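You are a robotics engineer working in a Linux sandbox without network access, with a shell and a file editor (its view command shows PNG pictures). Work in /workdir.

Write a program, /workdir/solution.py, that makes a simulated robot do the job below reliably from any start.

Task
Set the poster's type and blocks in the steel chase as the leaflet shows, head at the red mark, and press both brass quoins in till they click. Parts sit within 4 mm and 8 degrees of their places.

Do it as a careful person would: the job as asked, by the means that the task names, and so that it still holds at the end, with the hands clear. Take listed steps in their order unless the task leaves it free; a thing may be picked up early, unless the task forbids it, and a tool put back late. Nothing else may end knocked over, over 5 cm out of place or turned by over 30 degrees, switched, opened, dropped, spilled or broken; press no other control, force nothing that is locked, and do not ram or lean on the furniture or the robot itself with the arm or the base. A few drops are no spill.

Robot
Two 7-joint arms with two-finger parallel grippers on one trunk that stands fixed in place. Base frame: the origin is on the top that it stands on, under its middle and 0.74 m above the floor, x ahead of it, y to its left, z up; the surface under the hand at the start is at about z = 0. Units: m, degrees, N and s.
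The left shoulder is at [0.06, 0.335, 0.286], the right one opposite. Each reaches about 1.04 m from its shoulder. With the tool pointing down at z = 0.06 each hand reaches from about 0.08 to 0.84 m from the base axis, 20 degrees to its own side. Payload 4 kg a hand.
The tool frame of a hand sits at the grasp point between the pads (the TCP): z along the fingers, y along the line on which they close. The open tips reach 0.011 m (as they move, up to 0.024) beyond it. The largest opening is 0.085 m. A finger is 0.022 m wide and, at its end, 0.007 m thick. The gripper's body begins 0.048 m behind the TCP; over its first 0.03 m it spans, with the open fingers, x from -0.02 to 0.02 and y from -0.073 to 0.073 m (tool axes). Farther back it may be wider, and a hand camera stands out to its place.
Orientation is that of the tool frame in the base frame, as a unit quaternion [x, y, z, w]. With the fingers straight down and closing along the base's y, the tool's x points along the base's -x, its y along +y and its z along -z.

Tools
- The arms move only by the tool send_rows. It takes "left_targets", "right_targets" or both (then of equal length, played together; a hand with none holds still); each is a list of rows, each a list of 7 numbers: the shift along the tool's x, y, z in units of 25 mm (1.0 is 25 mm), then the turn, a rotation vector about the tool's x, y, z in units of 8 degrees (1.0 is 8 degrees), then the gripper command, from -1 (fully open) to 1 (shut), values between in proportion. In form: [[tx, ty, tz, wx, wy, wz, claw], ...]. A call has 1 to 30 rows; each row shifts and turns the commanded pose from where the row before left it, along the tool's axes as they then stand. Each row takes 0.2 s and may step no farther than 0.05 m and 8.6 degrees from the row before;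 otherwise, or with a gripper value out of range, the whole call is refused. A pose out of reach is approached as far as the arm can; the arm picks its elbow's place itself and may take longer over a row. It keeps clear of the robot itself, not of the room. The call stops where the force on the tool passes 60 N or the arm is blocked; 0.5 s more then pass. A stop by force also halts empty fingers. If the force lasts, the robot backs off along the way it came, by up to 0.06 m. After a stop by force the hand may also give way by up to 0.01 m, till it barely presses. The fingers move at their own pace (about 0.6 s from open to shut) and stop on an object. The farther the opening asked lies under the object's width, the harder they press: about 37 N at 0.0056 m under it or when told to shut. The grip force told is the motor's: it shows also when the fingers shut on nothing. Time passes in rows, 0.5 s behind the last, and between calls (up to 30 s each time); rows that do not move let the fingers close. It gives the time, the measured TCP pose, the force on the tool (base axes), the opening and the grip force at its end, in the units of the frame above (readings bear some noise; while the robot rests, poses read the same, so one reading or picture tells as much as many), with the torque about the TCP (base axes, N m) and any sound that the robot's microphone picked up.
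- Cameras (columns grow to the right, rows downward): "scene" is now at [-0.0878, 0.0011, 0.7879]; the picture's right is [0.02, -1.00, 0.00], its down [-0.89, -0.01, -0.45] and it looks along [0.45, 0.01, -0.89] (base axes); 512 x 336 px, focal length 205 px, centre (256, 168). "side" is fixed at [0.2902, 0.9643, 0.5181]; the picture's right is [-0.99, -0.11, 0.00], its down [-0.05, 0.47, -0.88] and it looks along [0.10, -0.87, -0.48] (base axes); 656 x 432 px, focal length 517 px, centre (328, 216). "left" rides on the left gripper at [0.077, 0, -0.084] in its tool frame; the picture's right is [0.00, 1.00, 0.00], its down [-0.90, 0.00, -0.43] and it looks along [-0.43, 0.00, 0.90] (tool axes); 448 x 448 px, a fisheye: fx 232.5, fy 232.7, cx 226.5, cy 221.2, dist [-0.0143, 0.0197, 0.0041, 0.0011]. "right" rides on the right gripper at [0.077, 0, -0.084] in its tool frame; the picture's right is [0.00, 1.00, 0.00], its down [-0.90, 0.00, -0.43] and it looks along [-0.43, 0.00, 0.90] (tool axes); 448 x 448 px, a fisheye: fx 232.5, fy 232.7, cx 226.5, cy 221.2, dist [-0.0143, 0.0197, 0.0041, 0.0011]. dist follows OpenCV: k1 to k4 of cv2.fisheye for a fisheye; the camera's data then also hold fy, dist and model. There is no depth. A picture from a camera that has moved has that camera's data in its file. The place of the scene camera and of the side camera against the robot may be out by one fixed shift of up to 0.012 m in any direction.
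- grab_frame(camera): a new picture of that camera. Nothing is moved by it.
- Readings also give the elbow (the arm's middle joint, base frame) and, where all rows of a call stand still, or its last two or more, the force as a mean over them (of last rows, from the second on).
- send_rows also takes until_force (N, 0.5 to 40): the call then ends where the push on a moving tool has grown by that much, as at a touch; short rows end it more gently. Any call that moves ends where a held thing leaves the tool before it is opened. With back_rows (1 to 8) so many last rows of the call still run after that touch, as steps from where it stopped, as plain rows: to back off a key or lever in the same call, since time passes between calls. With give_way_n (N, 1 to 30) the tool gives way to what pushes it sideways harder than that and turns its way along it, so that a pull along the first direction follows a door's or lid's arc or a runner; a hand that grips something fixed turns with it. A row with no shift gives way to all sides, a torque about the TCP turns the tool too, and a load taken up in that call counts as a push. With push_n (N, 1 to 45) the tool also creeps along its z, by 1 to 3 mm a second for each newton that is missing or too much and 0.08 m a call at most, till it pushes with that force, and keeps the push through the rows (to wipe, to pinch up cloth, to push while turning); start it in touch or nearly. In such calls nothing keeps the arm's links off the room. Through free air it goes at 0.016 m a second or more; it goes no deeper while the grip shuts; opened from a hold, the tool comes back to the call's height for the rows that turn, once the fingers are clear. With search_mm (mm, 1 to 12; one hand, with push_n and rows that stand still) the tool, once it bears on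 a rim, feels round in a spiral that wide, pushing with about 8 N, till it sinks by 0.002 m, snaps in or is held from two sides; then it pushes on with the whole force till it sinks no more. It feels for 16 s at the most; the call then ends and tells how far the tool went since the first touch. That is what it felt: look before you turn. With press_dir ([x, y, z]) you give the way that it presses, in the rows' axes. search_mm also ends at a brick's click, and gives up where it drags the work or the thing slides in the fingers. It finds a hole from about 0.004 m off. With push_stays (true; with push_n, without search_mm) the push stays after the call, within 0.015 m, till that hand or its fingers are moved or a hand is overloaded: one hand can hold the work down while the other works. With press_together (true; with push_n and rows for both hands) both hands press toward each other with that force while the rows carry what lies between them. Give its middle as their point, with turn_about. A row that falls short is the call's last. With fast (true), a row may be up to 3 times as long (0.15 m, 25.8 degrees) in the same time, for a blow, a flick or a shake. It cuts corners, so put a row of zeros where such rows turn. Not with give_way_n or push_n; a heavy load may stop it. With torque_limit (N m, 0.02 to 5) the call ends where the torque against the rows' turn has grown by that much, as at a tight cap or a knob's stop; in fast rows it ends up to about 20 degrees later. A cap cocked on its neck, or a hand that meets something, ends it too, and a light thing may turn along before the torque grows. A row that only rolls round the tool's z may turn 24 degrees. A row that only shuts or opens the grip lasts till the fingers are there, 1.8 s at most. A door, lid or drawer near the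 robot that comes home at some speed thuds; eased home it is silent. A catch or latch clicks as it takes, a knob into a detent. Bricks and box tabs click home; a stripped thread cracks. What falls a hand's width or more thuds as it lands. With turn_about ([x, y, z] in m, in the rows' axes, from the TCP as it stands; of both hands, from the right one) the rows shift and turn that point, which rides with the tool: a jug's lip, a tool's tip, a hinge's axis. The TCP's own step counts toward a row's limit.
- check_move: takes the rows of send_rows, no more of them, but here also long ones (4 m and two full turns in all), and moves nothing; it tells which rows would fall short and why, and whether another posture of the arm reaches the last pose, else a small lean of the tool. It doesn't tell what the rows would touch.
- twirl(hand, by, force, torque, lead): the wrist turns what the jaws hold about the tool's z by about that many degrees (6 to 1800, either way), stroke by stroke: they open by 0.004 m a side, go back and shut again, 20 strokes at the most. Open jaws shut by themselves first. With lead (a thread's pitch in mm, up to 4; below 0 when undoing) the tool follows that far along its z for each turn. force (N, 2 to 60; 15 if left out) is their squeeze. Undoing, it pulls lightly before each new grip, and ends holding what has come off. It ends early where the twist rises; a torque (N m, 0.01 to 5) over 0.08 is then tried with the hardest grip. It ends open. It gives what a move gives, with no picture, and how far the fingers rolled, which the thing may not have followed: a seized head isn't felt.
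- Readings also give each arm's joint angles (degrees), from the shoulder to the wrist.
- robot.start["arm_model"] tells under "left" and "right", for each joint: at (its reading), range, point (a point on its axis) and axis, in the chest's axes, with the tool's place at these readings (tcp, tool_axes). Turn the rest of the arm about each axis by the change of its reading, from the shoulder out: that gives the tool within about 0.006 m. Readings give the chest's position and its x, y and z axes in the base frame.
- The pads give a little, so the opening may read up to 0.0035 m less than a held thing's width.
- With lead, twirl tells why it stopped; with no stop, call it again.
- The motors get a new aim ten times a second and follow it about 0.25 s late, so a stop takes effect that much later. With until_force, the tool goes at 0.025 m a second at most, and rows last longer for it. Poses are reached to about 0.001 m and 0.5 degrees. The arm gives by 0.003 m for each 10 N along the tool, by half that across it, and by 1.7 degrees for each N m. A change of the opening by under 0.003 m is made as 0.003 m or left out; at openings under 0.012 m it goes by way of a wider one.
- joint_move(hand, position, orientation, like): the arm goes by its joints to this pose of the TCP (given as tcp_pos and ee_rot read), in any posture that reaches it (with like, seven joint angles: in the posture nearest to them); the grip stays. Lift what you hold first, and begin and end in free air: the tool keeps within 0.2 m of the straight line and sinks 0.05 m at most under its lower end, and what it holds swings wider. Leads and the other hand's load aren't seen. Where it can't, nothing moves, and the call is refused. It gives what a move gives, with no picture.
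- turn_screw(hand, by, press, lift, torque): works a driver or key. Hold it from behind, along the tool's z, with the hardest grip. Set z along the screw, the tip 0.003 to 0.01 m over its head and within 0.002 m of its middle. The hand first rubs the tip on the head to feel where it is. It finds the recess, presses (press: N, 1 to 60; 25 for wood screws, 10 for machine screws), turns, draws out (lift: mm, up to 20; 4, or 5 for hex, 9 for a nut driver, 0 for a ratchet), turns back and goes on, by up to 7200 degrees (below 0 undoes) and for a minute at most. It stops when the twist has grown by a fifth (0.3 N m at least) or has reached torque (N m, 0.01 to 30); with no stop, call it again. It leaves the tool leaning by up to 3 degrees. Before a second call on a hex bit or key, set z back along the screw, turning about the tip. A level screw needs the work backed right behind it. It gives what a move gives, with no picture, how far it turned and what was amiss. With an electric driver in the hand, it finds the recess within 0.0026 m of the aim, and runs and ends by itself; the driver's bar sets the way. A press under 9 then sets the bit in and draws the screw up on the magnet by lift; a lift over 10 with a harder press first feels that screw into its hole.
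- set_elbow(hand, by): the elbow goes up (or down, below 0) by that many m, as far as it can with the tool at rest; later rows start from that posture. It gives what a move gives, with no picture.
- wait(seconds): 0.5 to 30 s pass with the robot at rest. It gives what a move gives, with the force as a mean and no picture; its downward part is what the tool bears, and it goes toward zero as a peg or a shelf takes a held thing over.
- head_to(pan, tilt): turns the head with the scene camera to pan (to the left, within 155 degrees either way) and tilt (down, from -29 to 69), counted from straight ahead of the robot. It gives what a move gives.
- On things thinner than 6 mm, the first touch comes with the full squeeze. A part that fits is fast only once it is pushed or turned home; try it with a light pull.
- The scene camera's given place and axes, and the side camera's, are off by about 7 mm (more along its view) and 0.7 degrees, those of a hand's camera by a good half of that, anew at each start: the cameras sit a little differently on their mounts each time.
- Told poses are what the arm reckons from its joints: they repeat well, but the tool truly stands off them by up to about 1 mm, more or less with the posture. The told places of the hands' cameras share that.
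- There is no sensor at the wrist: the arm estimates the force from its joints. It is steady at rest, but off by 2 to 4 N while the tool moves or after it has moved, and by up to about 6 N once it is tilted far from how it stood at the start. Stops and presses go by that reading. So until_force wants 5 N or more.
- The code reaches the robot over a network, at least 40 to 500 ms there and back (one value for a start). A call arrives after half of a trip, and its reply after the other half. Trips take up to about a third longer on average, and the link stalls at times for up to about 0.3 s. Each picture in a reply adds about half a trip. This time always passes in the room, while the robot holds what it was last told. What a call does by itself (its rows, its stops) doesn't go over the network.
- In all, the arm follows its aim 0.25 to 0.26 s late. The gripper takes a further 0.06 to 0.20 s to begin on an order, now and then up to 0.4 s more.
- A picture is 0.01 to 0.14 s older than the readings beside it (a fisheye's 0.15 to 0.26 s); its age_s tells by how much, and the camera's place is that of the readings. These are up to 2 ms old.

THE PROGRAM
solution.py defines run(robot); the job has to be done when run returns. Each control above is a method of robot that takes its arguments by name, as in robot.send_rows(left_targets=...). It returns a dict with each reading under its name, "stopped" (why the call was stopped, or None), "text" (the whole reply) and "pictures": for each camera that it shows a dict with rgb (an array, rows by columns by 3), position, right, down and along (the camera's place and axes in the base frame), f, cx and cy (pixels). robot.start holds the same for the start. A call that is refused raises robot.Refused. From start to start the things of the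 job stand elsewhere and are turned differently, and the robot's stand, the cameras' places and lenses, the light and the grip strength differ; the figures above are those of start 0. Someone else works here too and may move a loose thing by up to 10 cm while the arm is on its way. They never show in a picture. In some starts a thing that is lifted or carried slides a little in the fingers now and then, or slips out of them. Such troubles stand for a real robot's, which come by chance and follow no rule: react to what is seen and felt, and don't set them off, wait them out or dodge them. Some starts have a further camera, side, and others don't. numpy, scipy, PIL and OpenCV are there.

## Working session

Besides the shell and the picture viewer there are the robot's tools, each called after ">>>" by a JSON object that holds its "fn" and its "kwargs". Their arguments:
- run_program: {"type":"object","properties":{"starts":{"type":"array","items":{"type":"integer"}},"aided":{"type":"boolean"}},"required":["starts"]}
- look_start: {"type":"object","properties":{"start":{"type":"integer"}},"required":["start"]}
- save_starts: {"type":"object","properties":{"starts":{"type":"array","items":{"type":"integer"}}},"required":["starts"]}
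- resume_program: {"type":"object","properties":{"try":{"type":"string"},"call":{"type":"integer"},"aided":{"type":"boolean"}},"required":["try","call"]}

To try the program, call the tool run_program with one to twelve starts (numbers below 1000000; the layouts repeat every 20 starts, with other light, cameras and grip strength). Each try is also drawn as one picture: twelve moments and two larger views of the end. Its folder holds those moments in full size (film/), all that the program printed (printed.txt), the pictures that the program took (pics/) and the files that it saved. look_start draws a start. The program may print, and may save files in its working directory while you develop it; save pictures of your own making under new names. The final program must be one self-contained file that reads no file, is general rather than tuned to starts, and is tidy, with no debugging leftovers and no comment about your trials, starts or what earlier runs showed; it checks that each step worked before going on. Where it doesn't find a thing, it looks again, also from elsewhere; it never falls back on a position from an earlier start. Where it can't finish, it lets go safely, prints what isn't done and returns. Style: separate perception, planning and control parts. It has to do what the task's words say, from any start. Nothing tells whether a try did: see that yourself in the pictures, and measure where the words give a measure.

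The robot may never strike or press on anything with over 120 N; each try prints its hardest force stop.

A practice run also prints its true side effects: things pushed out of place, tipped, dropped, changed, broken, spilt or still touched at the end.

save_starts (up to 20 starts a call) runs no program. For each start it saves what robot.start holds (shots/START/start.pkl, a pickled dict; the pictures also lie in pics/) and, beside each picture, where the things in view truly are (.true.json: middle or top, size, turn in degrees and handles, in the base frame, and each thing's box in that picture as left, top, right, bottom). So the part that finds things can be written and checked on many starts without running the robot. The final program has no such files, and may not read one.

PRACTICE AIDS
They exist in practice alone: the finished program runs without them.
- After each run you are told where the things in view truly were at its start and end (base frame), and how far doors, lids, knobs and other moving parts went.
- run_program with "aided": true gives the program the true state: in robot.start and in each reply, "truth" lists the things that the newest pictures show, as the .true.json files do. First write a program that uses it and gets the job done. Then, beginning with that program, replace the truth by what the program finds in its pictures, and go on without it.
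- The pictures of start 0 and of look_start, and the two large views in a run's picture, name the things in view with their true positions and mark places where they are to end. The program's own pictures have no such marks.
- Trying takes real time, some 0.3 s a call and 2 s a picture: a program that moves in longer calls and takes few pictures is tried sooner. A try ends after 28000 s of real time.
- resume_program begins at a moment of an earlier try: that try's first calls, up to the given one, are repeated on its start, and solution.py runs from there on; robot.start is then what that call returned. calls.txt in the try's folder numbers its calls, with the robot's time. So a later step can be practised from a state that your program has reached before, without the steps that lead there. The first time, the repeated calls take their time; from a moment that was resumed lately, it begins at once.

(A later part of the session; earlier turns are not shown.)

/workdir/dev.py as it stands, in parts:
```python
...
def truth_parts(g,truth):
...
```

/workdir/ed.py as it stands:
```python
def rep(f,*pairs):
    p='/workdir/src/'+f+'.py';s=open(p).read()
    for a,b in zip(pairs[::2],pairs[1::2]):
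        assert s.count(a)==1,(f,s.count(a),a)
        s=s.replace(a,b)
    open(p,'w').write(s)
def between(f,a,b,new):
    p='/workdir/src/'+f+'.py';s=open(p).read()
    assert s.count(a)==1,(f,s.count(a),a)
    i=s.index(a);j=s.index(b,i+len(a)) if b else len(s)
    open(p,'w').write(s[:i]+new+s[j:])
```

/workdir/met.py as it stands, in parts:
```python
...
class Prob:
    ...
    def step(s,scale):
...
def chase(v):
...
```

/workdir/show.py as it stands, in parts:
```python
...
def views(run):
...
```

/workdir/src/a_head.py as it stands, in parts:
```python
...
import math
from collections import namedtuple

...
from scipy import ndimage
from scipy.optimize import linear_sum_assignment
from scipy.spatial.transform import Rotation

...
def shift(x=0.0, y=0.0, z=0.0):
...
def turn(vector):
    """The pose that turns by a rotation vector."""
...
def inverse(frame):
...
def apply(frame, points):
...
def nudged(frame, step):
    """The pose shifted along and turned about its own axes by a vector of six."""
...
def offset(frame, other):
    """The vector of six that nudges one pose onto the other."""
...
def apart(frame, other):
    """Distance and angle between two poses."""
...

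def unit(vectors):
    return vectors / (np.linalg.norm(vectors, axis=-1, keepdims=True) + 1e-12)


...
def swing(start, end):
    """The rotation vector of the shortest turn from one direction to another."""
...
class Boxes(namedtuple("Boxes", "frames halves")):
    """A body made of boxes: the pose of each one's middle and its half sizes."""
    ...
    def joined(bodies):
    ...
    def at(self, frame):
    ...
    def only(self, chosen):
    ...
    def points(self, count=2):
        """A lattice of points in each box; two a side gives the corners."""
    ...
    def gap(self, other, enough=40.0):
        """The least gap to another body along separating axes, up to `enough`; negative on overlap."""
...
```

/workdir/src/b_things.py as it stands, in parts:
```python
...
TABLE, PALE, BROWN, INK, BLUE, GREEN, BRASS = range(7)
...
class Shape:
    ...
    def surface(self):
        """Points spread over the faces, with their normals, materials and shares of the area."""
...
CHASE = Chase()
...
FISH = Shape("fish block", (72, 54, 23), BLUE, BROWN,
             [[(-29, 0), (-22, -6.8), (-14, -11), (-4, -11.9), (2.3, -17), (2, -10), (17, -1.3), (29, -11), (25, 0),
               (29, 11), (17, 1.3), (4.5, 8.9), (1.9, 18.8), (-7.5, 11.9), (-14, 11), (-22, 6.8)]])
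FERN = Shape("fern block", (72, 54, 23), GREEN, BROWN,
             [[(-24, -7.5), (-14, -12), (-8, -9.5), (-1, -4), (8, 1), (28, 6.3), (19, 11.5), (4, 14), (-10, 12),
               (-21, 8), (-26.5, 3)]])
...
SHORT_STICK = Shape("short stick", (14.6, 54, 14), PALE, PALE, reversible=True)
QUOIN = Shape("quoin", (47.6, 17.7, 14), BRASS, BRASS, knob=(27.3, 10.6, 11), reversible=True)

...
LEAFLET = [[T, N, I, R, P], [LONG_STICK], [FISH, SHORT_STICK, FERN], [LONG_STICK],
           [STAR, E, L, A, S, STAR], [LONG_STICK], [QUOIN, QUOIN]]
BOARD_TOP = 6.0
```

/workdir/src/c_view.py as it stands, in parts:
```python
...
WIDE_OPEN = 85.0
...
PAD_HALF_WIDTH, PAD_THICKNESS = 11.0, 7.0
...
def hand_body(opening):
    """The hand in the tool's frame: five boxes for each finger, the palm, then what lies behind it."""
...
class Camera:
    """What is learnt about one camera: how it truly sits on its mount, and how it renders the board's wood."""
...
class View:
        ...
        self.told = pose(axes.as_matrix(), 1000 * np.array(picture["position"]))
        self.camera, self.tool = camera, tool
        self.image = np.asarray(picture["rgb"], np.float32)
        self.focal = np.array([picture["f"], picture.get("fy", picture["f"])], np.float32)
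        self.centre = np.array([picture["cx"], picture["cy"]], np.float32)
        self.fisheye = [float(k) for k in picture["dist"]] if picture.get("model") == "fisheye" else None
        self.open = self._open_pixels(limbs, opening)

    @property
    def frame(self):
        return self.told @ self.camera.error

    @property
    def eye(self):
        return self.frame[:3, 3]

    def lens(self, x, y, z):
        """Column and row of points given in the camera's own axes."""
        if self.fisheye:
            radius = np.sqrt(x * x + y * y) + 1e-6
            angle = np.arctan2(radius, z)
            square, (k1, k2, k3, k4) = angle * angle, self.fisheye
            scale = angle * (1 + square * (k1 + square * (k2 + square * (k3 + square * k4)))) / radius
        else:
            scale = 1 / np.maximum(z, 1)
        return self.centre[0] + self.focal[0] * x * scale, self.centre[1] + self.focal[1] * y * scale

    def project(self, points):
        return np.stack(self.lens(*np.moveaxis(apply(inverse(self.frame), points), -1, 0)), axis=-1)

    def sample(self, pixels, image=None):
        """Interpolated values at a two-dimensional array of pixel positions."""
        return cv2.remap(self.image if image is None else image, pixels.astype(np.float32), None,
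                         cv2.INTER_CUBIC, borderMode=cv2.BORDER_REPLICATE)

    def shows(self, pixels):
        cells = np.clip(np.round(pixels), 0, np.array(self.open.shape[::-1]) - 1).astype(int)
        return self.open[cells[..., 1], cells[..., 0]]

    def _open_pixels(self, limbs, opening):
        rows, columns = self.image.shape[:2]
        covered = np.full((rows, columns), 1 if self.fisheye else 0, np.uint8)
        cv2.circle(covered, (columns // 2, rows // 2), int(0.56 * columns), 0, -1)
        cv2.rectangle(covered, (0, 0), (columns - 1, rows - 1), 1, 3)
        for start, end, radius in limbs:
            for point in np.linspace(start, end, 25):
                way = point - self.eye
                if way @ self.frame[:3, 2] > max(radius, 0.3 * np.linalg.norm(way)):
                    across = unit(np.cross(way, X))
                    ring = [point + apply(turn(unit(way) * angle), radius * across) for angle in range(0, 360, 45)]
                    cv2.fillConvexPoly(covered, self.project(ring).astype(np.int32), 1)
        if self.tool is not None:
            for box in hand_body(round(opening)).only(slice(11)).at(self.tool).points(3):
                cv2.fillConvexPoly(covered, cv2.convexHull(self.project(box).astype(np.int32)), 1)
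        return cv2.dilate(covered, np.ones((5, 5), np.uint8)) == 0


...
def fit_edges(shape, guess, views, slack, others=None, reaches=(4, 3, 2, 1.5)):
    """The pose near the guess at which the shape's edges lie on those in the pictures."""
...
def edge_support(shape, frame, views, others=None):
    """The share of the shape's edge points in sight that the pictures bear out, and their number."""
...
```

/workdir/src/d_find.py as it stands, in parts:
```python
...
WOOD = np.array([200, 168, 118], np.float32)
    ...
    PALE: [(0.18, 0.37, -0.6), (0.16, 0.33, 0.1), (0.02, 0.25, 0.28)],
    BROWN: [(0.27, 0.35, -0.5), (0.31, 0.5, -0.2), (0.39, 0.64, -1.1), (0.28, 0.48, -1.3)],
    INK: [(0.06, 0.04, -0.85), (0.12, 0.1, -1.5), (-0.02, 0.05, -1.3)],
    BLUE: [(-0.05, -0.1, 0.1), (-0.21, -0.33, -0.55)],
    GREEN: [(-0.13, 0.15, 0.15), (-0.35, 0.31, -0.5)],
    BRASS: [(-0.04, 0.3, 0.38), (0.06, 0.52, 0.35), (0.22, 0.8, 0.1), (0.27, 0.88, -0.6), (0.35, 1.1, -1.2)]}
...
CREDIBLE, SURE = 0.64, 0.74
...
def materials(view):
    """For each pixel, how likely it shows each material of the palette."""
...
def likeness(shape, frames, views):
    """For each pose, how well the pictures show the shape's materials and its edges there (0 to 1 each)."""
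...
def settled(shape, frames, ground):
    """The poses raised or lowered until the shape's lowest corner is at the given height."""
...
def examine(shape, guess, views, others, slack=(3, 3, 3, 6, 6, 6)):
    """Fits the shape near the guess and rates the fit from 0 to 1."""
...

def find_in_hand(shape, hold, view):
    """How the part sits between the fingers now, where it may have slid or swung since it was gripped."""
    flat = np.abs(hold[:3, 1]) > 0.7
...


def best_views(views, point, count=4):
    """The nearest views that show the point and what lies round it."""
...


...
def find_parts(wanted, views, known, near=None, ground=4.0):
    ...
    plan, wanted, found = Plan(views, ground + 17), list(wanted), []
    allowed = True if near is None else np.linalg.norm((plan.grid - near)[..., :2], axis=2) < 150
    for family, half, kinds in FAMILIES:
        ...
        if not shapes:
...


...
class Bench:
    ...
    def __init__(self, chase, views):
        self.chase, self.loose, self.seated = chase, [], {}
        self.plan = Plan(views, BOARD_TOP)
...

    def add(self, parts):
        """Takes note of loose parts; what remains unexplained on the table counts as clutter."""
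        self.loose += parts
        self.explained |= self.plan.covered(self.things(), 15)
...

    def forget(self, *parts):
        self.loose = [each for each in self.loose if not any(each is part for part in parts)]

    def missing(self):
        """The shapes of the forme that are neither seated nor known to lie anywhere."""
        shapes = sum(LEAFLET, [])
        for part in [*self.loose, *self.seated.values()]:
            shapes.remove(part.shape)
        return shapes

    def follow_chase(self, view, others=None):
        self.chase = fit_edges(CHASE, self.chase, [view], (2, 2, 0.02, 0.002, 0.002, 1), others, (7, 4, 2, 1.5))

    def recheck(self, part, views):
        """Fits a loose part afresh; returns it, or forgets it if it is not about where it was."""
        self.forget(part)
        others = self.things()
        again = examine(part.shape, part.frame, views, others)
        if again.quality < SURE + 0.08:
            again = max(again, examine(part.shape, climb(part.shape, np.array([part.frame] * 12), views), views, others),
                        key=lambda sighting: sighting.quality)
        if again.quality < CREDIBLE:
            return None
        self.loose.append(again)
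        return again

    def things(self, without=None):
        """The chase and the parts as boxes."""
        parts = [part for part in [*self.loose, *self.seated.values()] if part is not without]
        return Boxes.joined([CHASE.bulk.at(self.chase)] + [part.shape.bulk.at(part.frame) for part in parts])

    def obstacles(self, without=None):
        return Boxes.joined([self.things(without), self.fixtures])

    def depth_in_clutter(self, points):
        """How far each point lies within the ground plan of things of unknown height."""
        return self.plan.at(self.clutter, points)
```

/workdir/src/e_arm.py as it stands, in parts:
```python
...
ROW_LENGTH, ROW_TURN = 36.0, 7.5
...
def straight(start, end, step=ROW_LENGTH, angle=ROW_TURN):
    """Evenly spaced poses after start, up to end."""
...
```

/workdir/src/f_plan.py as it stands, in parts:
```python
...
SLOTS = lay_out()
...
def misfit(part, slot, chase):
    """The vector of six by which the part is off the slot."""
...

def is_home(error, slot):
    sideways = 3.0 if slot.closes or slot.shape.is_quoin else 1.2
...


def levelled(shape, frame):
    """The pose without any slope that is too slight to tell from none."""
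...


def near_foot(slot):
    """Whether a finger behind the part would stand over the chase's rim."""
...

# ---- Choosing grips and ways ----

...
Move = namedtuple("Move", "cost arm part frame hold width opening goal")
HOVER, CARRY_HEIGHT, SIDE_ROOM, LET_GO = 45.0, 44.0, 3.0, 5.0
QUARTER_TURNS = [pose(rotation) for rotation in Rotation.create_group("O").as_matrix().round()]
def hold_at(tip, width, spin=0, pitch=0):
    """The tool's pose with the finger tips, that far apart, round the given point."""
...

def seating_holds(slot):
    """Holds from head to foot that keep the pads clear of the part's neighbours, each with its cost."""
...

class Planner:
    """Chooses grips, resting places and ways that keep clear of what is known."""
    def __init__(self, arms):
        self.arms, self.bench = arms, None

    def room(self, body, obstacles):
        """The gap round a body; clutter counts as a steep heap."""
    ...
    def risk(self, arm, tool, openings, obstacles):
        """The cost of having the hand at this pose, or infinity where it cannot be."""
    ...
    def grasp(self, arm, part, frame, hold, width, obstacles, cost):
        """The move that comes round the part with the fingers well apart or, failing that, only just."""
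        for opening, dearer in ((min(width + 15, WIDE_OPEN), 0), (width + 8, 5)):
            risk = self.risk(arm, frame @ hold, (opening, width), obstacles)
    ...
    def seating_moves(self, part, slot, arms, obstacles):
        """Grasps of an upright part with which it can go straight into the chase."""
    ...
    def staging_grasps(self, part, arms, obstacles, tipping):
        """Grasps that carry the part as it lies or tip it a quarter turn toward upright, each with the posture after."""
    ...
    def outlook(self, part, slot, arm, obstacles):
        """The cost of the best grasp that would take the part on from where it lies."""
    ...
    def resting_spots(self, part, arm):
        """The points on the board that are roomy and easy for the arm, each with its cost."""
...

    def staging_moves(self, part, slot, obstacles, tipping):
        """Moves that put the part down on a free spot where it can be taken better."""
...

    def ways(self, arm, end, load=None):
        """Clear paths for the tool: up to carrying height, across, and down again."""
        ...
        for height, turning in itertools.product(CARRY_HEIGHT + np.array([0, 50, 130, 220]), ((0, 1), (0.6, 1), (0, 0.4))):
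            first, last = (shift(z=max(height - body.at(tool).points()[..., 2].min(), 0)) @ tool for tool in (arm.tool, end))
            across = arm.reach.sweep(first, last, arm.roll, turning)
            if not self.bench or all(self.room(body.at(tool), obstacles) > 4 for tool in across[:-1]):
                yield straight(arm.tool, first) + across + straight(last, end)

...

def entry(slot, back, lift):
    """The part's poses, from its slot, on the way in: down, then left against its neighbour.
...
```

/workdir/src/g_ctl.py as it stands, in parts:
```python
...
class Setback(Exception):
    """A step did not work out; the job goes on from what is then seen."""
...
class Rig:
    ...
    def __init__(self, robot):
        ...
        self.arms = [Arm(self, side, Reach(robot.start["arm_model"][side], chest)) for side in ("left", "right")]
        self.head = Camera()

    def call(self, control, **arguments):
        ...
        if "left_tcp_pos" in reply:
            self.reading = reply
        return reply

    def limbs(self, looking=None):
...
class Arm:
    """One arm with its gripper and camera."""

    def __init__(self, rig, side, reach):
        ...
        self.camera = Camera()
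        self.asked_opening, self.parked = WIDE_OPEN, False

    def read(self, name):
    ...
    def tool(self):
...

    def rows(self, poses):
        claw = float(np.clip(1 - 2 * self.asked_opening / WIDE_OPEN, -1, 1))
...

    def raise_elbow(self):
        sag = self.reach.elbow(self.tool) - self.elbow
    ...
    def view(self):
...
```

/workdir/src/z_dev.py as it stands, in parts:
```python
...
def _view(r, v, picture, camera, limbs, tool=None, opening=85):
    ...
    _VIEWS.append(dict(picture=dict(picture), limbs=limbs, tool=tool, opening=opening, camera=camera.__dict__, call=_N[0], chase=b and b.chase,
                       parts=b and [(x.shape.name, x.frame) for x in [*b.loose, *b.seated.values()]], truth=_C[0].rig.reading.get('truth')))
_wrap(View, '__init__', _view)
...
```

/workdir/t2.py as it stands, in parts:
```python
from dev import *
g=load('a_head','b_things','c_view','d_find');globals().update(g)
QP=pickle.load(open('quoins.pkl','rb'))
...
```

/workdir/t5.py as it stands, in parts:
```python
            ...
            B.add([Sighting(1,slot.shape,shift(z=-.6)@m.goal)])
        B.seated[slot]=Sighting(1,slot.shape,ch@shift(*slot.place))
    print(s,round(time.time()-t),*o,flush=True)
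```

```bash
cd /workdir; cat > t8.py <<'E'
from show import *
D,get=views('008')
def true_frame(i,sh,near):
    c=[(f,tl) for s,f,tl in truth_parts(g,D[i]['truth']) if s is sh]
    return min(c,key=lambda x:np.linalg.norm(x[0][:3,3]-near)) if c else (None,None)
for i,sh in ((51,FISH),(66,FERN),(76,E),(53,FISH),(27,I)):
    v=get(i);f,_=true_frame(i,sh,v.tool[:3,3]);f=fit_edges(sh,f,[v],(1.5,.5,1.5,.3,3,.3))
    P_,N_,M,_=sh.surface();w=apply(f,P_);px=v.project(w)
    ok=v.shows(px)&((N_@f[:3,:3].T*unit(v.eye-w)).sum(1)>.2)
    light = v.sample(px[None])[0]*WOOD/v.camera.wood+10
    r,g_,b=np.log(light/(WOOD[1]+10)).T;s=np.c_[r-g_,g_-b,g_]
    post=materials(v)[px[:,1].round().astype(int).clip(0,447),px[:,0].round().astype(int).clip(0,447)]
    for m in set(M[ok]):
      for top in (0,1):
        k=ok&(M==m)&((N_[:,2]>0)==top)
        if k.sum(): print(i,sh.name,m,top,k.sum(),np.round(np.percentile(s[k],(15,50,85),axis=0),2).tolist(),np.round(post[k].mean(0),2))
E
python3 t8.py
```

```text
51 fish block 2 0 24 [[0.19, 0.21, -1.11], [0.28, 0.42, -1.07], [0.29, 0.46, -0.98]] [0.   0.09 0.68 0.19 0.   0.   0.  ]
51 fish block 4 1 333 [[-0.26, -0.33, -1.64], [-0.09, -0.12, -1.23], [-0.07, -0.1, -0.83]] [0.02 0.   0.   0.21 0.22 0.   0.  ]
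66 fern block 2 0 24 [[0.21, 0.39, -0.93], [0.3, 0.47, -0.91], [0.32, 0.5, -0.83]] [0.   0.25 0.74 0.   0.   0.   0.  ]
66 fern block 5 1 334 [[-0.39, 0.15, -1.46], [-0.16, 0.18, -0.96], [-0.13, 0.28, -0.57]] [0.19 0.   0.   0.01 0.   0.37 0.  ]
76 letter E 2 0 18 [[0.34, 0.55, -1.18], [0.34, 0.58, -1.12], [0.36, 0.6, -0.98]] [0. 0. 1. 0. 0. 0. 0.]
76 letter E 2 1 39 [[0.13, 0.11, -2.28], [0.25, 0.33, -1.9], [0.29, 0.42, -1.24]] [0.   0.04 0.38 0.13 0.   0.   0.  ]
76 letter E 3 1 42 [[0.02, 0.0, -2.4], [0.06, 0.05, -2.2], [0.12, 0.08, -1.85]] [0.   0.   0.   0.56 0.   0.   0.  ]
53 fish block 4 1 352 [[-0.23, -0.32, -1.3], [-0.09, -0.13, -0.91], [-0.06, -0.1, -0.5]] [0.02 0.   0.   0.09 0.69 0.   0.  ]
27 letter I 2 0 18 [[0.27, 0.39, -1.6], [0.31, 0.44, -1.43], [0.33, 0.48, -1.27]] [0.   0.06 0.83 0.   0.   0.   0.  ]
27 letter I 2 1 44 [[0.14, 0.11, -1.35], [0.26, 0.33, -0.98], [0.29, 0.36, -0.71]] [0.   0.1  0.61 0.23 0.   0.   0.  ]
27 letter I 3 1 28 [[0.03, 0.02, -1.58], [0.05, 0.04, -1.38], [0.06, 0.06, -1.21]] [0.   0.   0.   0.99 0.   0.   0.  ]
```

```bash
cd /workdir; grep -n "" runs/008_start20/log.txt | sed -n '118,160p;228,262p' | cut -c1-150
```

```text
118:384 SEATED # 280 fish block [-1.1, 0.1, -0.8, -0.4, 5.5, 0.3] cpu 41
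119:389   recheck v 54 short stick (0.8, [1.4, 0.1, -2.4, 3.1, -0.9, 1.3])
120:389 PICK # 283 short stick left cost 13.6 at [320.0, -325.0, 10.0] lean 3.0 roll 81.0 goal False
121:392   creep [0.4, -0.3, 0.6] F [-0.0, -0.0, 1.0]
122:394   width 0.3 err [0.8, 0.0, 0.2, -0.2, -0.1, -0.1]
123:398   # 288 send_rows stopped in row 16 (left hand): the held thing left the tool; the commanded pose is now the measured one {}
124:398 SETBACK # 288 stopped in row 16 (left hand): the held thing left the tool; the commanded pose is now the measured one
125:408   chase [370.3, 79.7, 9.9] -90.16
126:408 find 2 of 2 [('letter A', 0.92, [444.0, 224.0, 15.0], 1.0), ('short stick', 0.98, [360.0, 14.0, 16.0], 1.0)]
127:416   chase [370.5, 79.6, 9.8] -90.0
128:416   recheck v 58 short stick (0.98, [-0.7, 0.3, -1.4, 0.4, 0.1, -0.4])
129:416 PICK # 302 short stick left cost 13.8 at [360.0, 14.0, 15.0] lean 0.0 roll -115.0 goal False
130:419   creep [-0.1, -0.3, 0.5] F [1.0, 0.0, 3.0]
131:421   width 0.0 err [-0.3, -0.2, 0.1, -0.1, -0.1, 0.4]
132:427   inhand v 59 0.91 [-0.4, -0.0, -0.5, 0.2, -2.0, 0.2]
133:427   chase [370.0, 79.3, 9.8] -90.04
134:431   creep [0.1, -0.4, -0.0] F [1.0, -3.0, 0.0]
135:433   push from [-0.2, -19.0, 0.0, 0.0, 0.0, 0.1]
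136:439   # 316 send_rows stopped in row 12 (left hand): the force on the tool changed by as much as was asked; the commanded pose now lies on the row
137:439   creep [0.7, 6.0, 0.4] F [-1.0, 2.0, 2.0]
138:443   chase [370.3, 79.7, 9.8] -90.11
139:443   recheck v 60 short stick (0.96, [0.5, -5.5, -1.5, 1.4, 0.5, -0.1])
140:443   push from [0.8, -5.7, -1.5, 1.4, 0.5, 0.0]
141:449   # 324 send_rows stopped in row 9 (left hand): the force on the tool changed by as much as was asked; the commanded pose now lies on the row'
142:449   creep [-0.4, 6.3, -0.4] F [-2.0, -1.0, 1.0]
143:452   chase [370.1, 79.6, 9.8] -90.13
144:452   recheck v 61 short stick (0.96, [0.8, -5.8, -1.2, 0.2, 1.4, 0.6])
145:452   push from [0.8, -5.7, -1.2, 0.2, 1.4, 0.6]
146:458   # 332 send_rows stopped in row 9 (left hand): the force on the tool changed by as much as was asked; the commanded pose now lies on the row'
147:458   creep [0.1, 5.8, 0.7] F [-1.0, 1.0, 2.0]
148:462   chase [370.5, 79.5, 9.8] -90.14
149:462   recheck v 62 short stick (0.96, [0.7, -5.4, -1.2, 0.9, 2.3, 0.1])
150:462   push from [0.6, -5.8, -1.2, 0.9, 2.3, 0.1]
151:468   # 340 send_rows stopped in row 9 (left hand): the force on the tool changed by as much as was asked; the commanded pose now lies on the row'
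152:468   creep [0.5, 6.5, 0.3] F [0.0, 1.0, 1.0]
153:471   chase [370.4, 79.7, 9.8] -90.16
154:471   recheck v 63 short stick (0.97, [1.0, -5.7, -0.8, -0.1, 2.0, 1.6])
155:471   push from [1.1, -5.6, -0.8, -0.1, 2.0, 1.6]
156:478   # 348 send_rows stopped in row 9 (left hand): the force on the tool changed by as much as was asked; the commanded pose now lies on the row'
157:478   creep [0.9, 6.0, 1.0] F [-1.0, 0.0, 1.0]
158:481   chase [370.3, 79.6, 9.8] -90.14
159:481   recheck v 64 short stick (0.85, [1.1, 0.2, -1.0, -0.2, 1.2, 1.8])
160:481 SEATED # 352 short stick [1.1, 0.2, -1.0, -0.2, 1.2, 1.8] cpu 45
228:641   creep [-0.5, 0.1, 0.3] F [2.0, 1.0, 2.0]
229:642   width 0.0 err [-0.4, -0.0, 0.3, 0.0, 0.0, -0.1]
230:650   inhand v 82 0.72 [-0.1, 0.5, -0.3, 0.0, -0.6, 0.0]
231:650   chase [370.8, 79.1, 9.8] -90.55
232:654   creep [0.7, 0.0, -0.2] F [1.0, -2.0, 1.0]
233:656   push from [0.4, -12.1, -0.0, 0.0, 0.0, 0.1]
234:662   creep [-0.1, 0.6, -1.0] F [-3.0, 1.0, 6.0]
235:665   chase [370.5, 79.4, 9.8] -90.13
236:665   recheck v 83 letter A (0.84, [0.5, -0.7, 0.7, 1.1, 1.6, 0.0])
237:665 SEATED # 492 letter A [0.5, -0.4, 0.7, 1.1, 1.6, -0.4] cpu 48
238:680   recheck v 84 letter S (0.88, [0.4, -0.7, 0.6, 1.3, -1.1, -0.4])
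239:680 PICK # 498 letter S right cost 9.9 at [242.0, 234.0, 16.0] lean 0.0 roll 65.0 goal False
240:683   creep [0.0, 0.1, 0.1] F [0.0, -0.0, 0.0]
241:684   width 0.0 err [0.1, 0.0, -0.2, 0.1, -0.2, 0.3]
242:688   inhand v 85 0.86 [0.7, 0.3, 0.0, -0.1, -0.5, 0.0]
243:688   chase [370.5, 80.5, 9.8] -89.97
244:688 SETBACK # 504 the fingers have no room in the chase
245:698   chase [370.2, 79.9, 9.8] -89.97
246:698 find 1 of 1 [('letter S', 0.83, [314.0, 33.0, 21.0], 1.0)]
247:698   push from [4.5, -12.1, 0.8, 0.3, -0.3, -0.0]
248:706   creep [-0.7, 0.3, 0.7] F [1.0, -3.0, 0.0]
249:711   creep [0.0, 0.4, -1.6] F [-1.0, 0.0, 4.0]
250:714   chase [370.7, 80.3, 9.8] -89.93
251:714   recheck v 89 letter S (0.91, [1.2, 0.2, 0.3, 0.7, 0.3, 0.2])
252:714   push from [1.5, -0.3, 0.3, 0.7, 0.3, 0.2]
253:720   creep [-0.7, -0.2, -0.0] F [-0.0, -4.0, 1.0]
254:725   creep [0.5, -1.9, -1.3] F [-4.0, -1.0, 5.0]
255:729   chase [370.1, 80.2, 9.8] -89.88
256:729   recheck v 90 letter S (0.92, [1.6, -0.3, 0.1, -0.3, 0.3, -0.0])
257:729   push from [1.4, 0.3, 0.1, -0.3, 0.3, -0.1]
258:734   creep [-0.8, 0.4, 0.4] F [-0.0, -3.0, 0.0]
259:739   creep [0.2, -0.4, -1.2] F [-2.0, -0.0, 4.0]
260:743   chase [370.1, 80.2, 9.8] -89.95
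261:743   recheck v 91 letter S (0.89, [2.1, -0.0, -0.1, -0.5, -0.6, -0.2])
262:743   push from [2.3, 0.0, -0.1, -0.5, -0.6, -0.2]
```

```bash
cd /workdir; python3 show.py 008 59 60 61 62 63 64 -f
```

```text
(no output)
```

View /workdir/v/a.png

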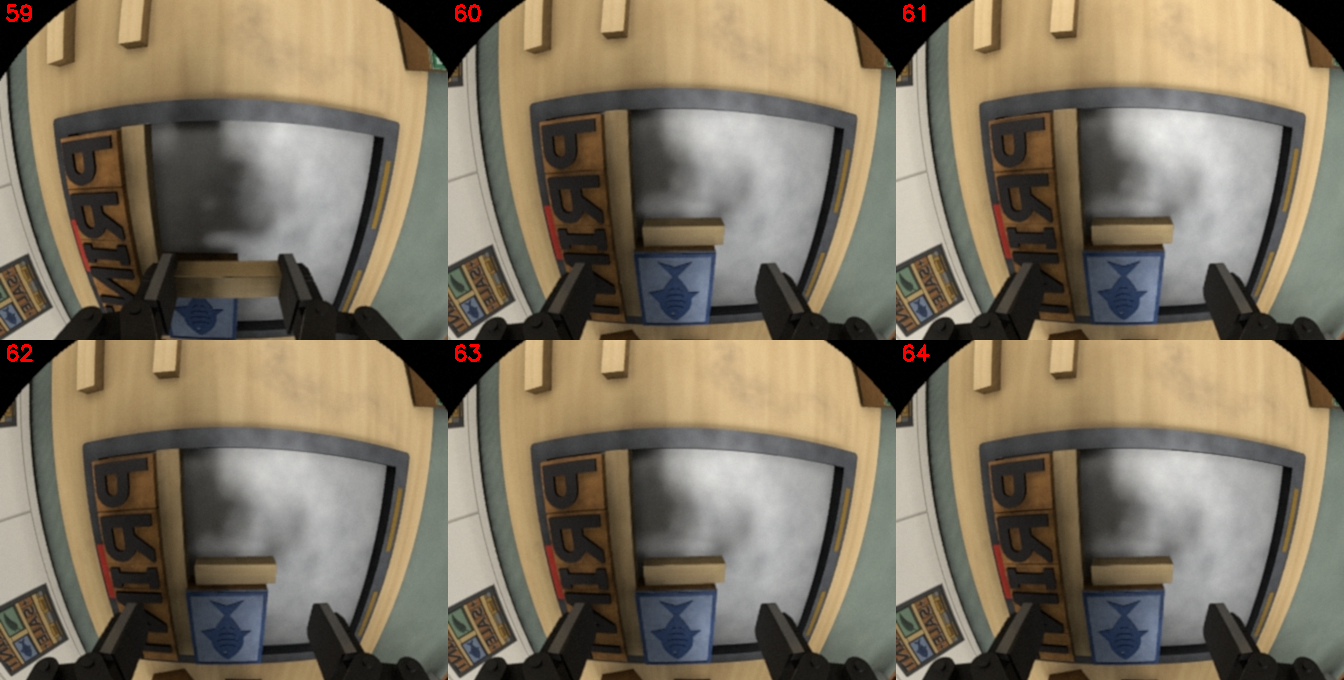

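```bash
cd /workdir; cat > /tmp/e.py <<'E'
import sys; sys.path.insert(0,'/workdir')
from ed import *
rep('a_head','from scipy.optimize import linear_sum_assignment\n','','from collections import namedtuple','from collections import Counter, namedtuple',
'''def unit(vectors):''','''def level_distance(point, other):
    return np.linalg.norm((point - other)[..., :2], axis=-1)


def unit(vectors):''')
rep('b_things','(47.6, 17.7, 14), BRASS, BRASS, knob=(27.3, 10.6, 11)','(48, 17.7, 14), BRASS, BRASS, knob=(27.3, 10, 11)')
rep('d_find','(0.39, 0.64, -1.1), (0.28, 0.48, -1.3)]','(0.39, 0.64, -1.1), (0.28, 0.48, -1.3), (0.25, 0.33, -1.9)]',
'(0.12, 0.1, -1.5), (-0.02, 0.05, -1.3)]','(0.12, 0.1, -1.5), (0.05, 0.04, -2.3), (-0.02, 0.05, -1.3)]',
'[(-0.05, -0.1, 0.1), (-0.21, -0.33, -0.55)]','[(-0.08, -0.11, -1.2), (-0.05, -0.1, 0.1), (-0.21, -0.33, -0.55), (-0.25, -0.33, -1.6)]',
'[(-0.13, 0.15, 0.15), (-0.35, 0.31, -0.5)]','[(-0.17, 0.17, -0.9), (-0.13, 0.15, 0.15), (-0.35, 0.31, -0.5), (-0.39, 0.28, -1.5)]')
between('d_find','def find_in_hand','def best_views','''def find_again(part, views, others, slack):
    """The part about where it was, lying as it did."""
    middle, spins = part.frame[:3, 3], np.linspace(-1, 1, 5) * min(7, 300 / max(part.shape.half))
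    frames = np.array([shift(*middle + (x, y, 0)) @ turn(spin * Z) @ shift(*-middle) @ part.frame
                       for x, y, spin in itertools.product(range(-8, 9, 2), range(-8, 9, 2), spins)])
    guesses = part.frame, frames[likeness(part.shape, frames, views).sum(0).argmax()]
    return max((examine(part.shape, guess, views, others, slack) for guess in guesses), key=lambda each: each.quality)


def find_in_hand(shape, hold, view):
    """How the part sits between the fingers, where it may have slid or swung; None if it is not made out."""
    flat = np.abs(hold[:3, 1]) > 0.7
    slack = np.concatenate([np.where(flat, 0.5, 1.5), np.where(flat, 3, 0.3)])
    steps = itertools.product(range(-8, 9, 2), range(-4, 11, 2), range(-30, 31, 3))
    frames = np.array([view.tool @ shift(x, 0, z + 16) @ turn(pitch * Y) @ shift(z=-16) @ inverse(hold)
                       for x, z, pitch in steps])
    guesses = [view.tool @ inverse(hold), *frames[np.argsort(-likeness(shape, frames, [view]).sum(0))[:3]]]
    fits = [fit_edges(shape, guess, [view], slack) for guess in guesses]
    supports = np.array([edge_support(shape, fit, [view])[0] for fit in fits]) + (0.02, 0, 0, 0)
    return inverse(fits[supports.argmax()]) @ view.tool if supports.max() > 0.55 else None


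''')
rep('d_find','np.linalg.norm((plan.grid - near)[..., :2], axis=2) < 150','level_distance(plan.grid, near) < 150',
'self.chase, self.loose, self.seated = chase, [], {}','self.chase, self.loose, self.placed = chase, [], {}')
between('d_find','    def forget(self','    def obstacles(self','''    def forget(self, *parts):
        gone = set(map(id, parts))
        self.loose = [part for part in self.loose if id(part) not in gone]
        self.placed = {slot: part for slot, part in self.placed.items() if id(part) not in gone}

    def missing(self):
        """The shapes of the forme that are not known to lie anywhere."""
        shapes = sum(LEAFLET, [])
        for part in [*self.loose, *self.placed.values()]:
            shapes.remove(part.shape)
        return shapes

    def over_chase(self, part):
        corners = part.shape.solid.at(inverse(self.chase) @ part.frame).points(3)
        return (np.abs(corners[..., :2]) < CHASE.outer - 3).all(-1).any()

    def follow_chase(self, views, held=None, guess=None):
        """Fits the chase afresh and moves what is placed in it along; returns whether it was found."""
        others = [body for body in (self.things() if guess is None else None, held) if body is not None]
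        others, best = Boxes.joined(others) if others else None, (0.5, None)
        for x, y in itertools.product((0, -2.5, 2.5), repeat=2):
            start = (self.chase if guess is None else guess) @ shift(x, y)
            frame = fit_edges(CHASE, start, views, (2, 2, 0.02, 0.002, 0.002, 1), others, (3, 2, 1.5))
            support = edge_support(CHASE, frame, views, others)[0] - 0.04 * bool(x or y)
            best = (support, frame) if support > best[0] else best
            if support > 0.9:
                break
        if best[1] is not None:
            moved, self.chase = best[1] @ inverse(self.chase), best[1]
            self.placed = {slot: part._replace(frame=moved @ part.frame) for slot, part in self.placed.items()}
        return best[1] is not None

    def recheck(self, part, views):
        """Fits the part afresh and returns it as a loose one, or forgets it if it is not about where it was."""
        self.forget(part)
        upward = np.abs(part.frame[2, :3]) > 0.7
        slack = np.concatenate([np.where(upward, 0.3, 3), np.where(upward, 6, 0.5)]) * len(views) ** 2
        again = find_again(part, views, self.things(), slack)
        if again.quality < CREDIBLE:
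            return None
        self.loose.append(again)
        return again

    def things(self, without=None):
        """The chase and the parts as boxes."""
        parts = [part for part in [*self.loose, *self.placed.values()] if part is not without]
        return Boxes.joined([CHASE.bulk.at(self.chase)] + [part.shape.bulk.at(part.frame) for part in parts])

''')
rep('g_ctl','''        self.head = Camera()
''','''        self.head, self.clicked = Camera(), False
''','''            self.reading = reply
''','''            self.reading = reply
        self.clicked |= any(sound in str(reply.get("heard")) for sound in ("snap", "click"))
''','''        self.asked_opening, self.parked = WIDE_OPEN, False
''','''        self.aim, self.asked_opening, self.parked = self.tool, WIDE_OPEN, False
''','''    """One arm with its gripper and camera."""''','''    """One arm with its gripper and camera. Its `aim` is the commanded pose, from which rows go on."""''')
between('g_ctl','    def rows(self','    def raise_elbow','''    @property
    def holding(self):
        return self.asked_opening == 0 and self.opening > 4

    def rows(self, poses):
        claw = float(np.clip(1 - 2 * self.asked_opening / WIDE_OPEN, -1, 1))
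        steps = [offset(a, b) / (25, 25, 25, 8, 8, 8) for a, b in zip([self.aim] + poses, poses)]
        return {f"{self.side}_targets": [step.tolist() + [claw] for step in steps]}

    def can_follow(self, poses):
        chosen = np.unique(np.linspace(0, len(poses) - 1, 30).round().astype(int))
        return "fall short" not in self.rig.call("check_move", **self.rows([poses[i] for i in chosen]))["text"]

    def follow(self, poses, **options):
        """Moves through the poses; returns why it stopped early, or None."""
        for chosen in np.array_split(np.array(poses), math.ceil(len(poses) / 28)):
            rows = self.rows(straight(self.aim, chosen[0], 48, 8.4) + list(chosen[1:]))
            reply = self.rig.call("send_rows", **rows, **options)
            distance, angle = apart(self.tool, chosen[-1])
            if reply["stopped"] or distance > 6 or angle > 4:
                self.aim = self.tool
                return reply["stopped"] or "the arm fell short"
            self.aim = nudged(chosen[-1], 0.3 * offset(chosen[-1], self.tool))
        return None

    def must_follow(self, poses):
        stopped = self.follow(poses)
        if stopped:
            raise Setback(stopped)

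    def move_to(self, end, step=ROW_LENGTH):
        self.must_follow(straight(self.aim, end, step))

    def creep(self, corners):
        """Moves slowly from pose to pose until something resists; returns why it stopped, or None."""
        poses = [each for a, b in zip([self.aim] + corners, corners) for each in straight(a, b, 4, 1.5) + [b]]
        return self.follow(poses, until_force=10)

    def press(self, force, way=()):
        """Pushes along the fingers, on the spot or all along a way, and eases off again."""
        for push, poses in ((force, [self.aim] * 6 + list(way)), (1, [self.aim] * 6)):
            self.rig.call("send_rows", **self.rows(poses), push_n=push)
        self.aim = self.tool

    def grip(self, opening):
        self.asked_opening = opening
        self.follow([self.aim])

''')
E
python3 /tmp/e.py; python3 t2.py 2>&1 | cut -c1-260
```

```text
20 19 t 12.1 n 19 minq [(0.75, 'letter R'), (0.75, 'star ornament')] [1.6 0.5 1.3] []
21 19 t 11.8 n 19 minq [(0.85, 'letter R'), (0.86, 'letter E')] [1.2 0.2 0.3] []
23 19 t 12.3 n 19 minq [(0.78, 'letter E'), (0.81, 'letter R')] [1.1 0.4 0.9] [('long stick', 4.5, 0, 2, 0, 0.95)]
24 19 t 12.2 n 19 minq [(0.77, 'letter R'), (0.79, 'letter E')] [1.  0.3 0.9] []
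25 19 t 12.4 n 19 minq [(0.79, 'star ornament'), (0.81, 'letter E')] [1.8 0.2 0.9] []
26 19 t 12.0 n 19 minq [(0.77, 'letter I'), (0.82, 'fern block')] [1.1 0.2 0.7] []
27 19 t 19.4 n 23 minq [(0.69, 'letter S'), (0.73, 'letter N')] [1.7 0.2 1.1] [('fish block', 5.0, 1, 4, 0, 0.82)]
30 19 t 12.1 n 19 minq [(0.76, 'letter S'), (0.81, 'letter R')] [1.1 0.1 0.4] []
35 19 t 12.3 n 19 minq [(0.75, 'star ornament'), (0.8, 'letter R')] [0.9 0.2 0.5] []
36 19 t 12.5 n 19 minq [(0.76, 'letter I'), (0.8, 'fern block')] [1.2 0.1 0.6] []
38 19 t 12.1 n 19 minq [(0.83, 'letter R'), (0.84, 'letter I')] [1.1 0.3 1.1] []
39 19 t 16.2 n 22 minq [(0.73, 'star ornament'), (0.74, 'letter E')] [1.  0.3 0.9] [('long stick', 3.6, 0, 2, 0, 0.94)]
```

```bash
cd /workdir; cat > /tmp/e.py <<'E'
import sys; sys.path.insert(0,'/workdir')
from ed import *
between('d_find','    def over_chase(self','    def follow_chase','''    def ground_under(self, part, margin):
        """The heights of table, board or chase floor under the part and that far round it."""
        body = part.shape.solid.at(part.frame)
        points = Boxes(body.frames, body.halves + margin).points(5)
        on_board, in_chase = ((np.abs(apply(inverse(frame), points))[..., :2] < half).all(-1)
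                              for frame, half in ((self.board, self.board_half), (self.chase, CHASE.outer)))
        return np.where(in_chase, self.chase[2, 3], BOARD_TOP * on_board)

    def over_chase(self, part):
        return self.ground_under(part, -3).max() > BOARD_TOP

    def grounded(self, part):
        """The part laid flat on even ground, if it is seen to lie nearly so."""
        ground, up, body = self.ground_under(part, 3), part.frame[2, :3], part.shape.solid
        flat = settled(part.shape, part.frame @ turn(swing(unit(up.round()), up)), ground.max())
        change = np.abs(body.at(flat).points() - body.at(part.frame).points()).max()
        return part._replace(frame=flat) if np.ptp(ground) == 0 and np.abs(up).max() > 0.9 and change < 5 else part

''')
rep('d_find','self.loose += parts','self.loose += map(self.grounded, parts)',
'''np.where(upward, 6, 0.5)]) * len(views) ** 2
        again = find_again(part, views, self.things(), slack)
''','''np.where(upward, 6, 0.5)])
        again = find_again(part, views, self.things(), slack)
        if len(views) > 1:
            again = self.grounded(examine(part.shape, again.frame, views, self.things()))
            again = examine(part.shape, again.frame, views, self.things(), slack)
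''')

between('f_plan','def is_home','def levelled','''def lies_near(error):
    """Whether a part with this misfit lies flat in the chase, a push or two from its slot."""
    return (np.abs(error - (4, -40, 0, 0, 0, 0)) < (7, 43, 3, 5, 5, 12)).all()


def is_home(error, pushed):
    """Whether the part sits tight, or well within its tolerance where further pushes have not helped."""
    return (np.abs(error[[0, 1, 5]]) < np.array([2.2, 1.2, 2]) + min(0.6 * max(pushed - 1, 0), 1.8)).all()


''')
between('f_plan','def seating_holds','class Planner','''def pad_offset(shape):
    """How far right of the part's middle a finger has to be to pass the neighbour on the left."""
    return max(PAD_HALF_WIDTH + 2 - shape.half[0], 0)


def seating_holds(slot):
    """Holds from head to foot that keep the pads clear of the part's neighbours, each with its cost."""
    (_, right), (_, head), (_, top) = slot.shape.spans[-1]
    aside, height = pad_offset(slot.shape), top - (7.5 if slot.shape.is_quoin else 10)
    if near_foot(slot) or (slot.closes and aside):
        height = max(height, CHASE.rim + 1.5 - slot.shape.half[2] - 6 * slot.shape.is_stick)
    for spin, pitch in itertools.product((0, 180), (0,) if right < 16 else (0, -14, 14)):
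        yield abs(pitch) / 2, hold_at((aside, 0, height + abs(pitch) / 12), 2 * head, spin, pitch), 2 * head


''')
rep('f_plan','''        self.arms, self.bench = arms, None
''','''        self.arms, self.bench, self.failed = arms, None, []
''','''        for opening, dearer in''','''        cost += 20 * sum(move.arm is arm and max(apart(move.frame @ move.hold, frame @ hold)) < 8 for move in self.failed)
        for opening, dearer in''')
between('f_plan','    def staging_moves','    def ways(self','''    def with_goal(self, move, posture, slot, spots):
        """The move completed by the best place and turn for putting the part down in this posture."""
        part, obstacles, options = move.part, self.bench.obstacles(move.part), []
        for (cost, spot), yaw in itertools.product(spots, range(0, 360, 24)):
            goal = settled(part.shape, shift(*spot) @ turn(yaw * Z) @ posture, BOARD_TOP + 0.6)
            cost += self.risk(move.arm, goal @ move.hold, (move.width + 10,), obstacles)
            if cost < math.inf:
                options.append((cost + apart(move.frame @ move.hold, goal @ move.hold)[1] / 60, goal))
        best = move._replace(cost=math.inf)
        for cost, goal in sorted(options, key=lambda each: each[0])[:60]:
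            if move.cost + cost + (8 if goal[2, 2] > 0.8 else 55) < best.cost:
                cost += move.cost + self.outlook(part._replace(frame=goal), slot, move.arm, obstacles)
                best = move._replace(cost=cost, goal=goal) if cost < best.cost else best
        return best

    def staging_moves(self, part, slot, tipping):
        """Moves that put the part down on a free spot where it can be taken better."""
        spots = {arm: self.resting_spots(part, arm) for arm in self.arms}
        grasps = self.staging_grasps(part, self.arms, self.bench.obstacles(part), tipping)
        for move, posture in sorted(grasps, key=lambda each: each[0].cost)[:12]:
            move = self.with_goal(move, posture, slot, spots[move.arm])
            if move.cost < math.inf:
                yield move

    def next_move(self, parts, slot, wanted=True):
        """Straight into the chase if one of the parts allows it with ease, otherwise by way of a free spot."""
        moves = [move for part in filter(is_upright, parts) if wanted
                 for move in self.seating_moves(part, slot, self.arms, self.bench.obstacles(part))]
        for tipping, part in itertools.product((True, False), parts):
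            if not any(move.cost < (30 if move.goal is None else 60) for move in moves):
                moves += itertools.islice(self.staging_moves(part, slot, tipping), 3)
        return min(moves, key=lambda move: move.cost, default=None)

    def drag(self, part):
        """For a part that no grip fits: the arm, and the way for shut fingers on its top to draw it clear."""
        things, obstacles, body = self.bench.things(part), self.bench.obstacles(part), part.shape.bulk.at(part.frame)
        standing = things.only(things.halves[:, 2] > 3)
        ways = [shift(*apply(turn(angle * Z), 22 * X)) for angle in range(0, 360, 15)]
        way = max(ways, key=lambda each: body.at(each).gap(standing)
                  + 3 * min(body.at(shift(*each[:3, 3] / 3)).gap(standing), 0))
        top, options = shift(*part.frame[:2, 3], body.points()[..., 2].max()), []
        for arm, yaw, pitch in itertools.product(self.arms, range(0, 360, 30), (0, -25, 25)):
            start = top @ turn(yaw * Z) @ hold_at((0, 0, abs(pitch) / 5), 0, 0, pitch)
            risks = (self.risk(arm, shift(z=2) @ tool, (0,), obstacles) for tool in (start, way @ start))
            options.append((abs(pitch) + sum(risks), arm, start, way @ start))
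        cost, *best = min(options, key=lambda each: each[0])
        return best if cost < math.inf else None

    def release_point(self, slot, hold, width):
        """How far short of its slot, and how high, the fingers have room to let the part go; None if nowhere."""
        earlier = [each.shape.bulk.at(shift(*each.place) @ shift(-1.5)) for each in SLOTS[:SLOTS.index(slot)]]
        obstacles, seat = Boxes.joined([CHASE.bulk] + earlier), shift(*slot.place)
        farthest = 0 if slot.shape.is_quoin else min(slot.place[1] - slot.shape.half[1] + CHASE.inner[1] - 3, 26)
        body = Boxes.joined([hand_body(width), hand_body(width + LET_GO)]).at(hold)
        for lift in np.arange(0.6, 1 if slot.shape.is_quoin else 9):
            for back in np.linspace(min(farthest, 11), farthest, 9):
                if body.at(seat @ shift(0, -back, lift)).gap(obstacles, 3) > 0.5:
                    return min(back + 1, farthest), lift
        return None

    def pushes(self, part, slot):
        """Start and end poses of the shut fingers for each push that brings the part home; None without room."""
        error, (width, length, height) = misfit(part, slot, self.bench.chase), part.shape.half
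        seat, skew = self.bench.chase @ shift(*slot.place), abs(math.sin(math.radians(error[5])))
        tip = max(height - 4, CHASE.rim + 0.5 - height if near_foot(slot, error[1]) else -height)
        margin, strokes = 3.5 + PAD_HALF_WIDTH * skew, []
        if error[0] > 2.2 and not slot.closes:
            reach = width + PAD_HALF_WIDTH
            strokes.append([(error[0] + reach + margin, error[1], tip), (reach, error[1], tip)])
        aside, reach = pad_offset(part.shape), length + PAD_THICKNESS
        strokes.append([(aside, error[1] - reach - margin, tip), (aside, 0.6 - reach, tip)])
        strokes = [[seat @ hold_at(point, 0) for point in stroke] for stroke in strokes]
        things = self.bench.things(part)
        return strokes if all(hand_body(0).at(start).gap(things, 3) > -1 for start, _ in strokes) else None

''')
between('f_plan','def near_foot','# ---- Choosing','''def near_foot(slot, short=-12):
    """Whether a finger behind the part, that far short of its slot, would stand over the chase's rim."""
    return slot.place[1] + short - slot.shape.half[1] < 22 - CHASE.inner[1]


''')
between('f_plan','def entry(','','''def entry(slot, back, lift, room=SIDE_ROOM, trial=0):
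    """The part's poses, from its slot, on the way in: down, then left against its neighbour.

    A part that closes a line finds its neighbour with the left end lowered while the right end
    is still above the rim, and only then sinks. A quoin goes down the middle of its gap."""
    if slot.shape.is_quoin:
        aside = (0, -0.9, 0.9)[trial]
        return [shift(0, aside, 19), shift(0, aside, 8), shift(0, -0.5, 4)]
    if not slot.closes:
        return [shift(room, -back, 27), shift(room, -back, lift + 0.5), shift(-0.3, -back, lift)]
    right, firmer = CHASE.rim + 4.5, -0.7 * trial
    left = min(slot.beside - 4.5, right)
    middle, slope = (left + right) / 2, turn(-Y * math.degrees((right - left) / (2 * slot.shape.half[0])))
    sloping = [shift(x, -back, z) @ slope for x, z in ((room, 27), (room, middle), (firmer - 0.5, middle))]
    return sloping + [shift(firmer - 0.2, -back, max(min(left, 8), lift)), shift(firmer + 0.4, -back, lift)]


''')
rep('f_plan','for tool in (arm.tool, end))','for tool in (arm.aim, end))','yield straight(arm.tool, first)','yield straight(arm.aim, first)','45.0, 44.0, 3.0, 5.0','45.0, 50.0, 3.0, 5.0')
E
python3 /tmp/e.py; sed -i 's/B.seated/B.placed/' t5.py; sed -i 's/b.seated/b.placed/' src/z_dev.py; rm v/found*; (python3 t5.py 27 20 21 23 24 25 > o1.txt 2>&1 & python3 t5.py 38 26 30 35 36 39 > o2.txt 2>&1; wait); cat o1.txt o2.txt
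```

```text
27 4 T:l7/13 N:l4 I:r11 R:l9 P:l5 long:r8 fish:l19/17 shor:r12 fern:r11/14 long:r5 star:l10 E:l4 L:l3 A:l5 S:l5 star:l9 long:r9 quoi:r57> quoi:r33/45> quoi:r5 quoi:r63/5> quoi:r55> quoi:r55> quoi:r55>
20 3 T:l8/4 N:l5 I:l11 R:l25/30> R:l8 P:l5 long:l6 fish:l13 shor:l13 fern:l5/10 long:l6 star:l5 E:l6 L:l3 A:l11 S:r10 star:l12/10 long:l7 quoi:r62> quoi:r32/45> quoi:r5 quoi:r58> quoi:r31/45> quoi:r5
21 2 T:l9 N:l13/14 I:l23/27> I:l5 R:l5 P:l4 long:l7 fish:l9 shor:r27/15> shor:r7 fern:r3 long:r5 star:l9 E:l7 L:l4 A:l13/14 S:l3 star:l10 long:l8 quoi:r40/45> quoi:r5 quoi:r60/9> quoi:r33/45> quoi:r5
23 2 T:l7 N:l4 I:l6 R:l27/31> R:l6 P:l5 long:l6 fish:r9 shor:l15/6 fern:l3 long:l7 star:l7 E:l7 L:l9 A:l12 S:r11 star:l11/10 long:l7 quoi:r42/45> quoi:r5 quoi:r99/13> quoi:r31/35> quoi:r4
24 1 T:l8 N:l6 I:r16 R:r16 P:r8 long:r4 fish:l19 shor:r10 fern:l10/2 long:l6 star:l7/13 E:l7 L:l4 A:l12 S:r8 star:r24/15> star:r4 long:r5 quoi:r36/45> quoi:r5 quoi:r38/46> quoi:r5
25 3 T:l8 N:l4 I:l7 R:r20/5 P:r7 long:r5 fish:l12 shor:r25> shor:r6 fern:r13/14 long:r5 star:l9 E:l4 L:r9 A:r11 S:r5 star:l64> star:l35/35> star:l6 long:r8 quoi:r36/45> quoi:r5 quoi:r59> quoi:r35/35> quoi:r5
38 4 T:l11 N:l4 I:r13 R:r14/14 P:l10 long:r8 fish:r12/14 shor:r11/14 fern:l21/4 long:r8 star:l8 E:l4 L:l3 A:l5 S:l3 star:l18/5> star:l7 long:r9 quoi:r36/45> quoi:r6 quoi:r65> quoi:r58> quoi:r57> quoi:r57>
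26 1 T:l11/13 N:l4 I:r17 R:r8 P:l9 long:l7 fish:l15 shor:r14/8 fern:l9 long:r8 star:l10 E:l12 L:l9 A:l4 S:l4 star:l18/15> star:l6 long:r8 quoi:r39/36> quoi:r6 quoi:r35/45> quoi:r5
30 2 T:l11 N:l4 I:r12 R:r13 P:r6 long:r5 fish:l19/14 shor:r28/34> shor:r7 fern:l10/3 long:l8 star:l6 E:l4 L:l4 A:l4 S:l13/15> S:l3 star:l7 long:r8 quoi:r37/35> quoi:r6 quoi:r34/45> quoi:r5
35 3 T:l11/12 N:l5 I:l21/30> I:l6 R:r11 P:l7 long:l7 fish:l14 shor:l42/18> shor:l8 fern:l13/4 long:l7 star:l7 E:l12 L:l13> L:l5 A:l9 S:r10/14 star:l65> star:l33/35> star:l6 long:r8 quoi:l44/45> quoi:l5 quoi:r42/35> quoi:r4
36 2 T:l12 N:l4 I:l69/30> I:l34/35> I:l5 R:r12 P:r7 long:r5 fish:r15/14 shor:r7 fern:l9/2 long:r8 star:l9 E:l5 L:l3 A:l4 S:r8 star:l11 long:l9 quoi:r45/45> quoi:r5 quoi:r58> quoi:r33/35> quoi:r5
39 2 T:l7 N:l5 I:l26/42> I:l6 R:l5 P:l13 long:l7 fish:l15/5 shor:l30/6> shor:l5 fern:l4 long:l8 star:l5 E:l6 L:r11 A:l7 S:l4 star:l12 long:l8/1 quoi:l29/45> quoi:l4 quoi:r65/13> quoi:r31/35> quoi:r4
```

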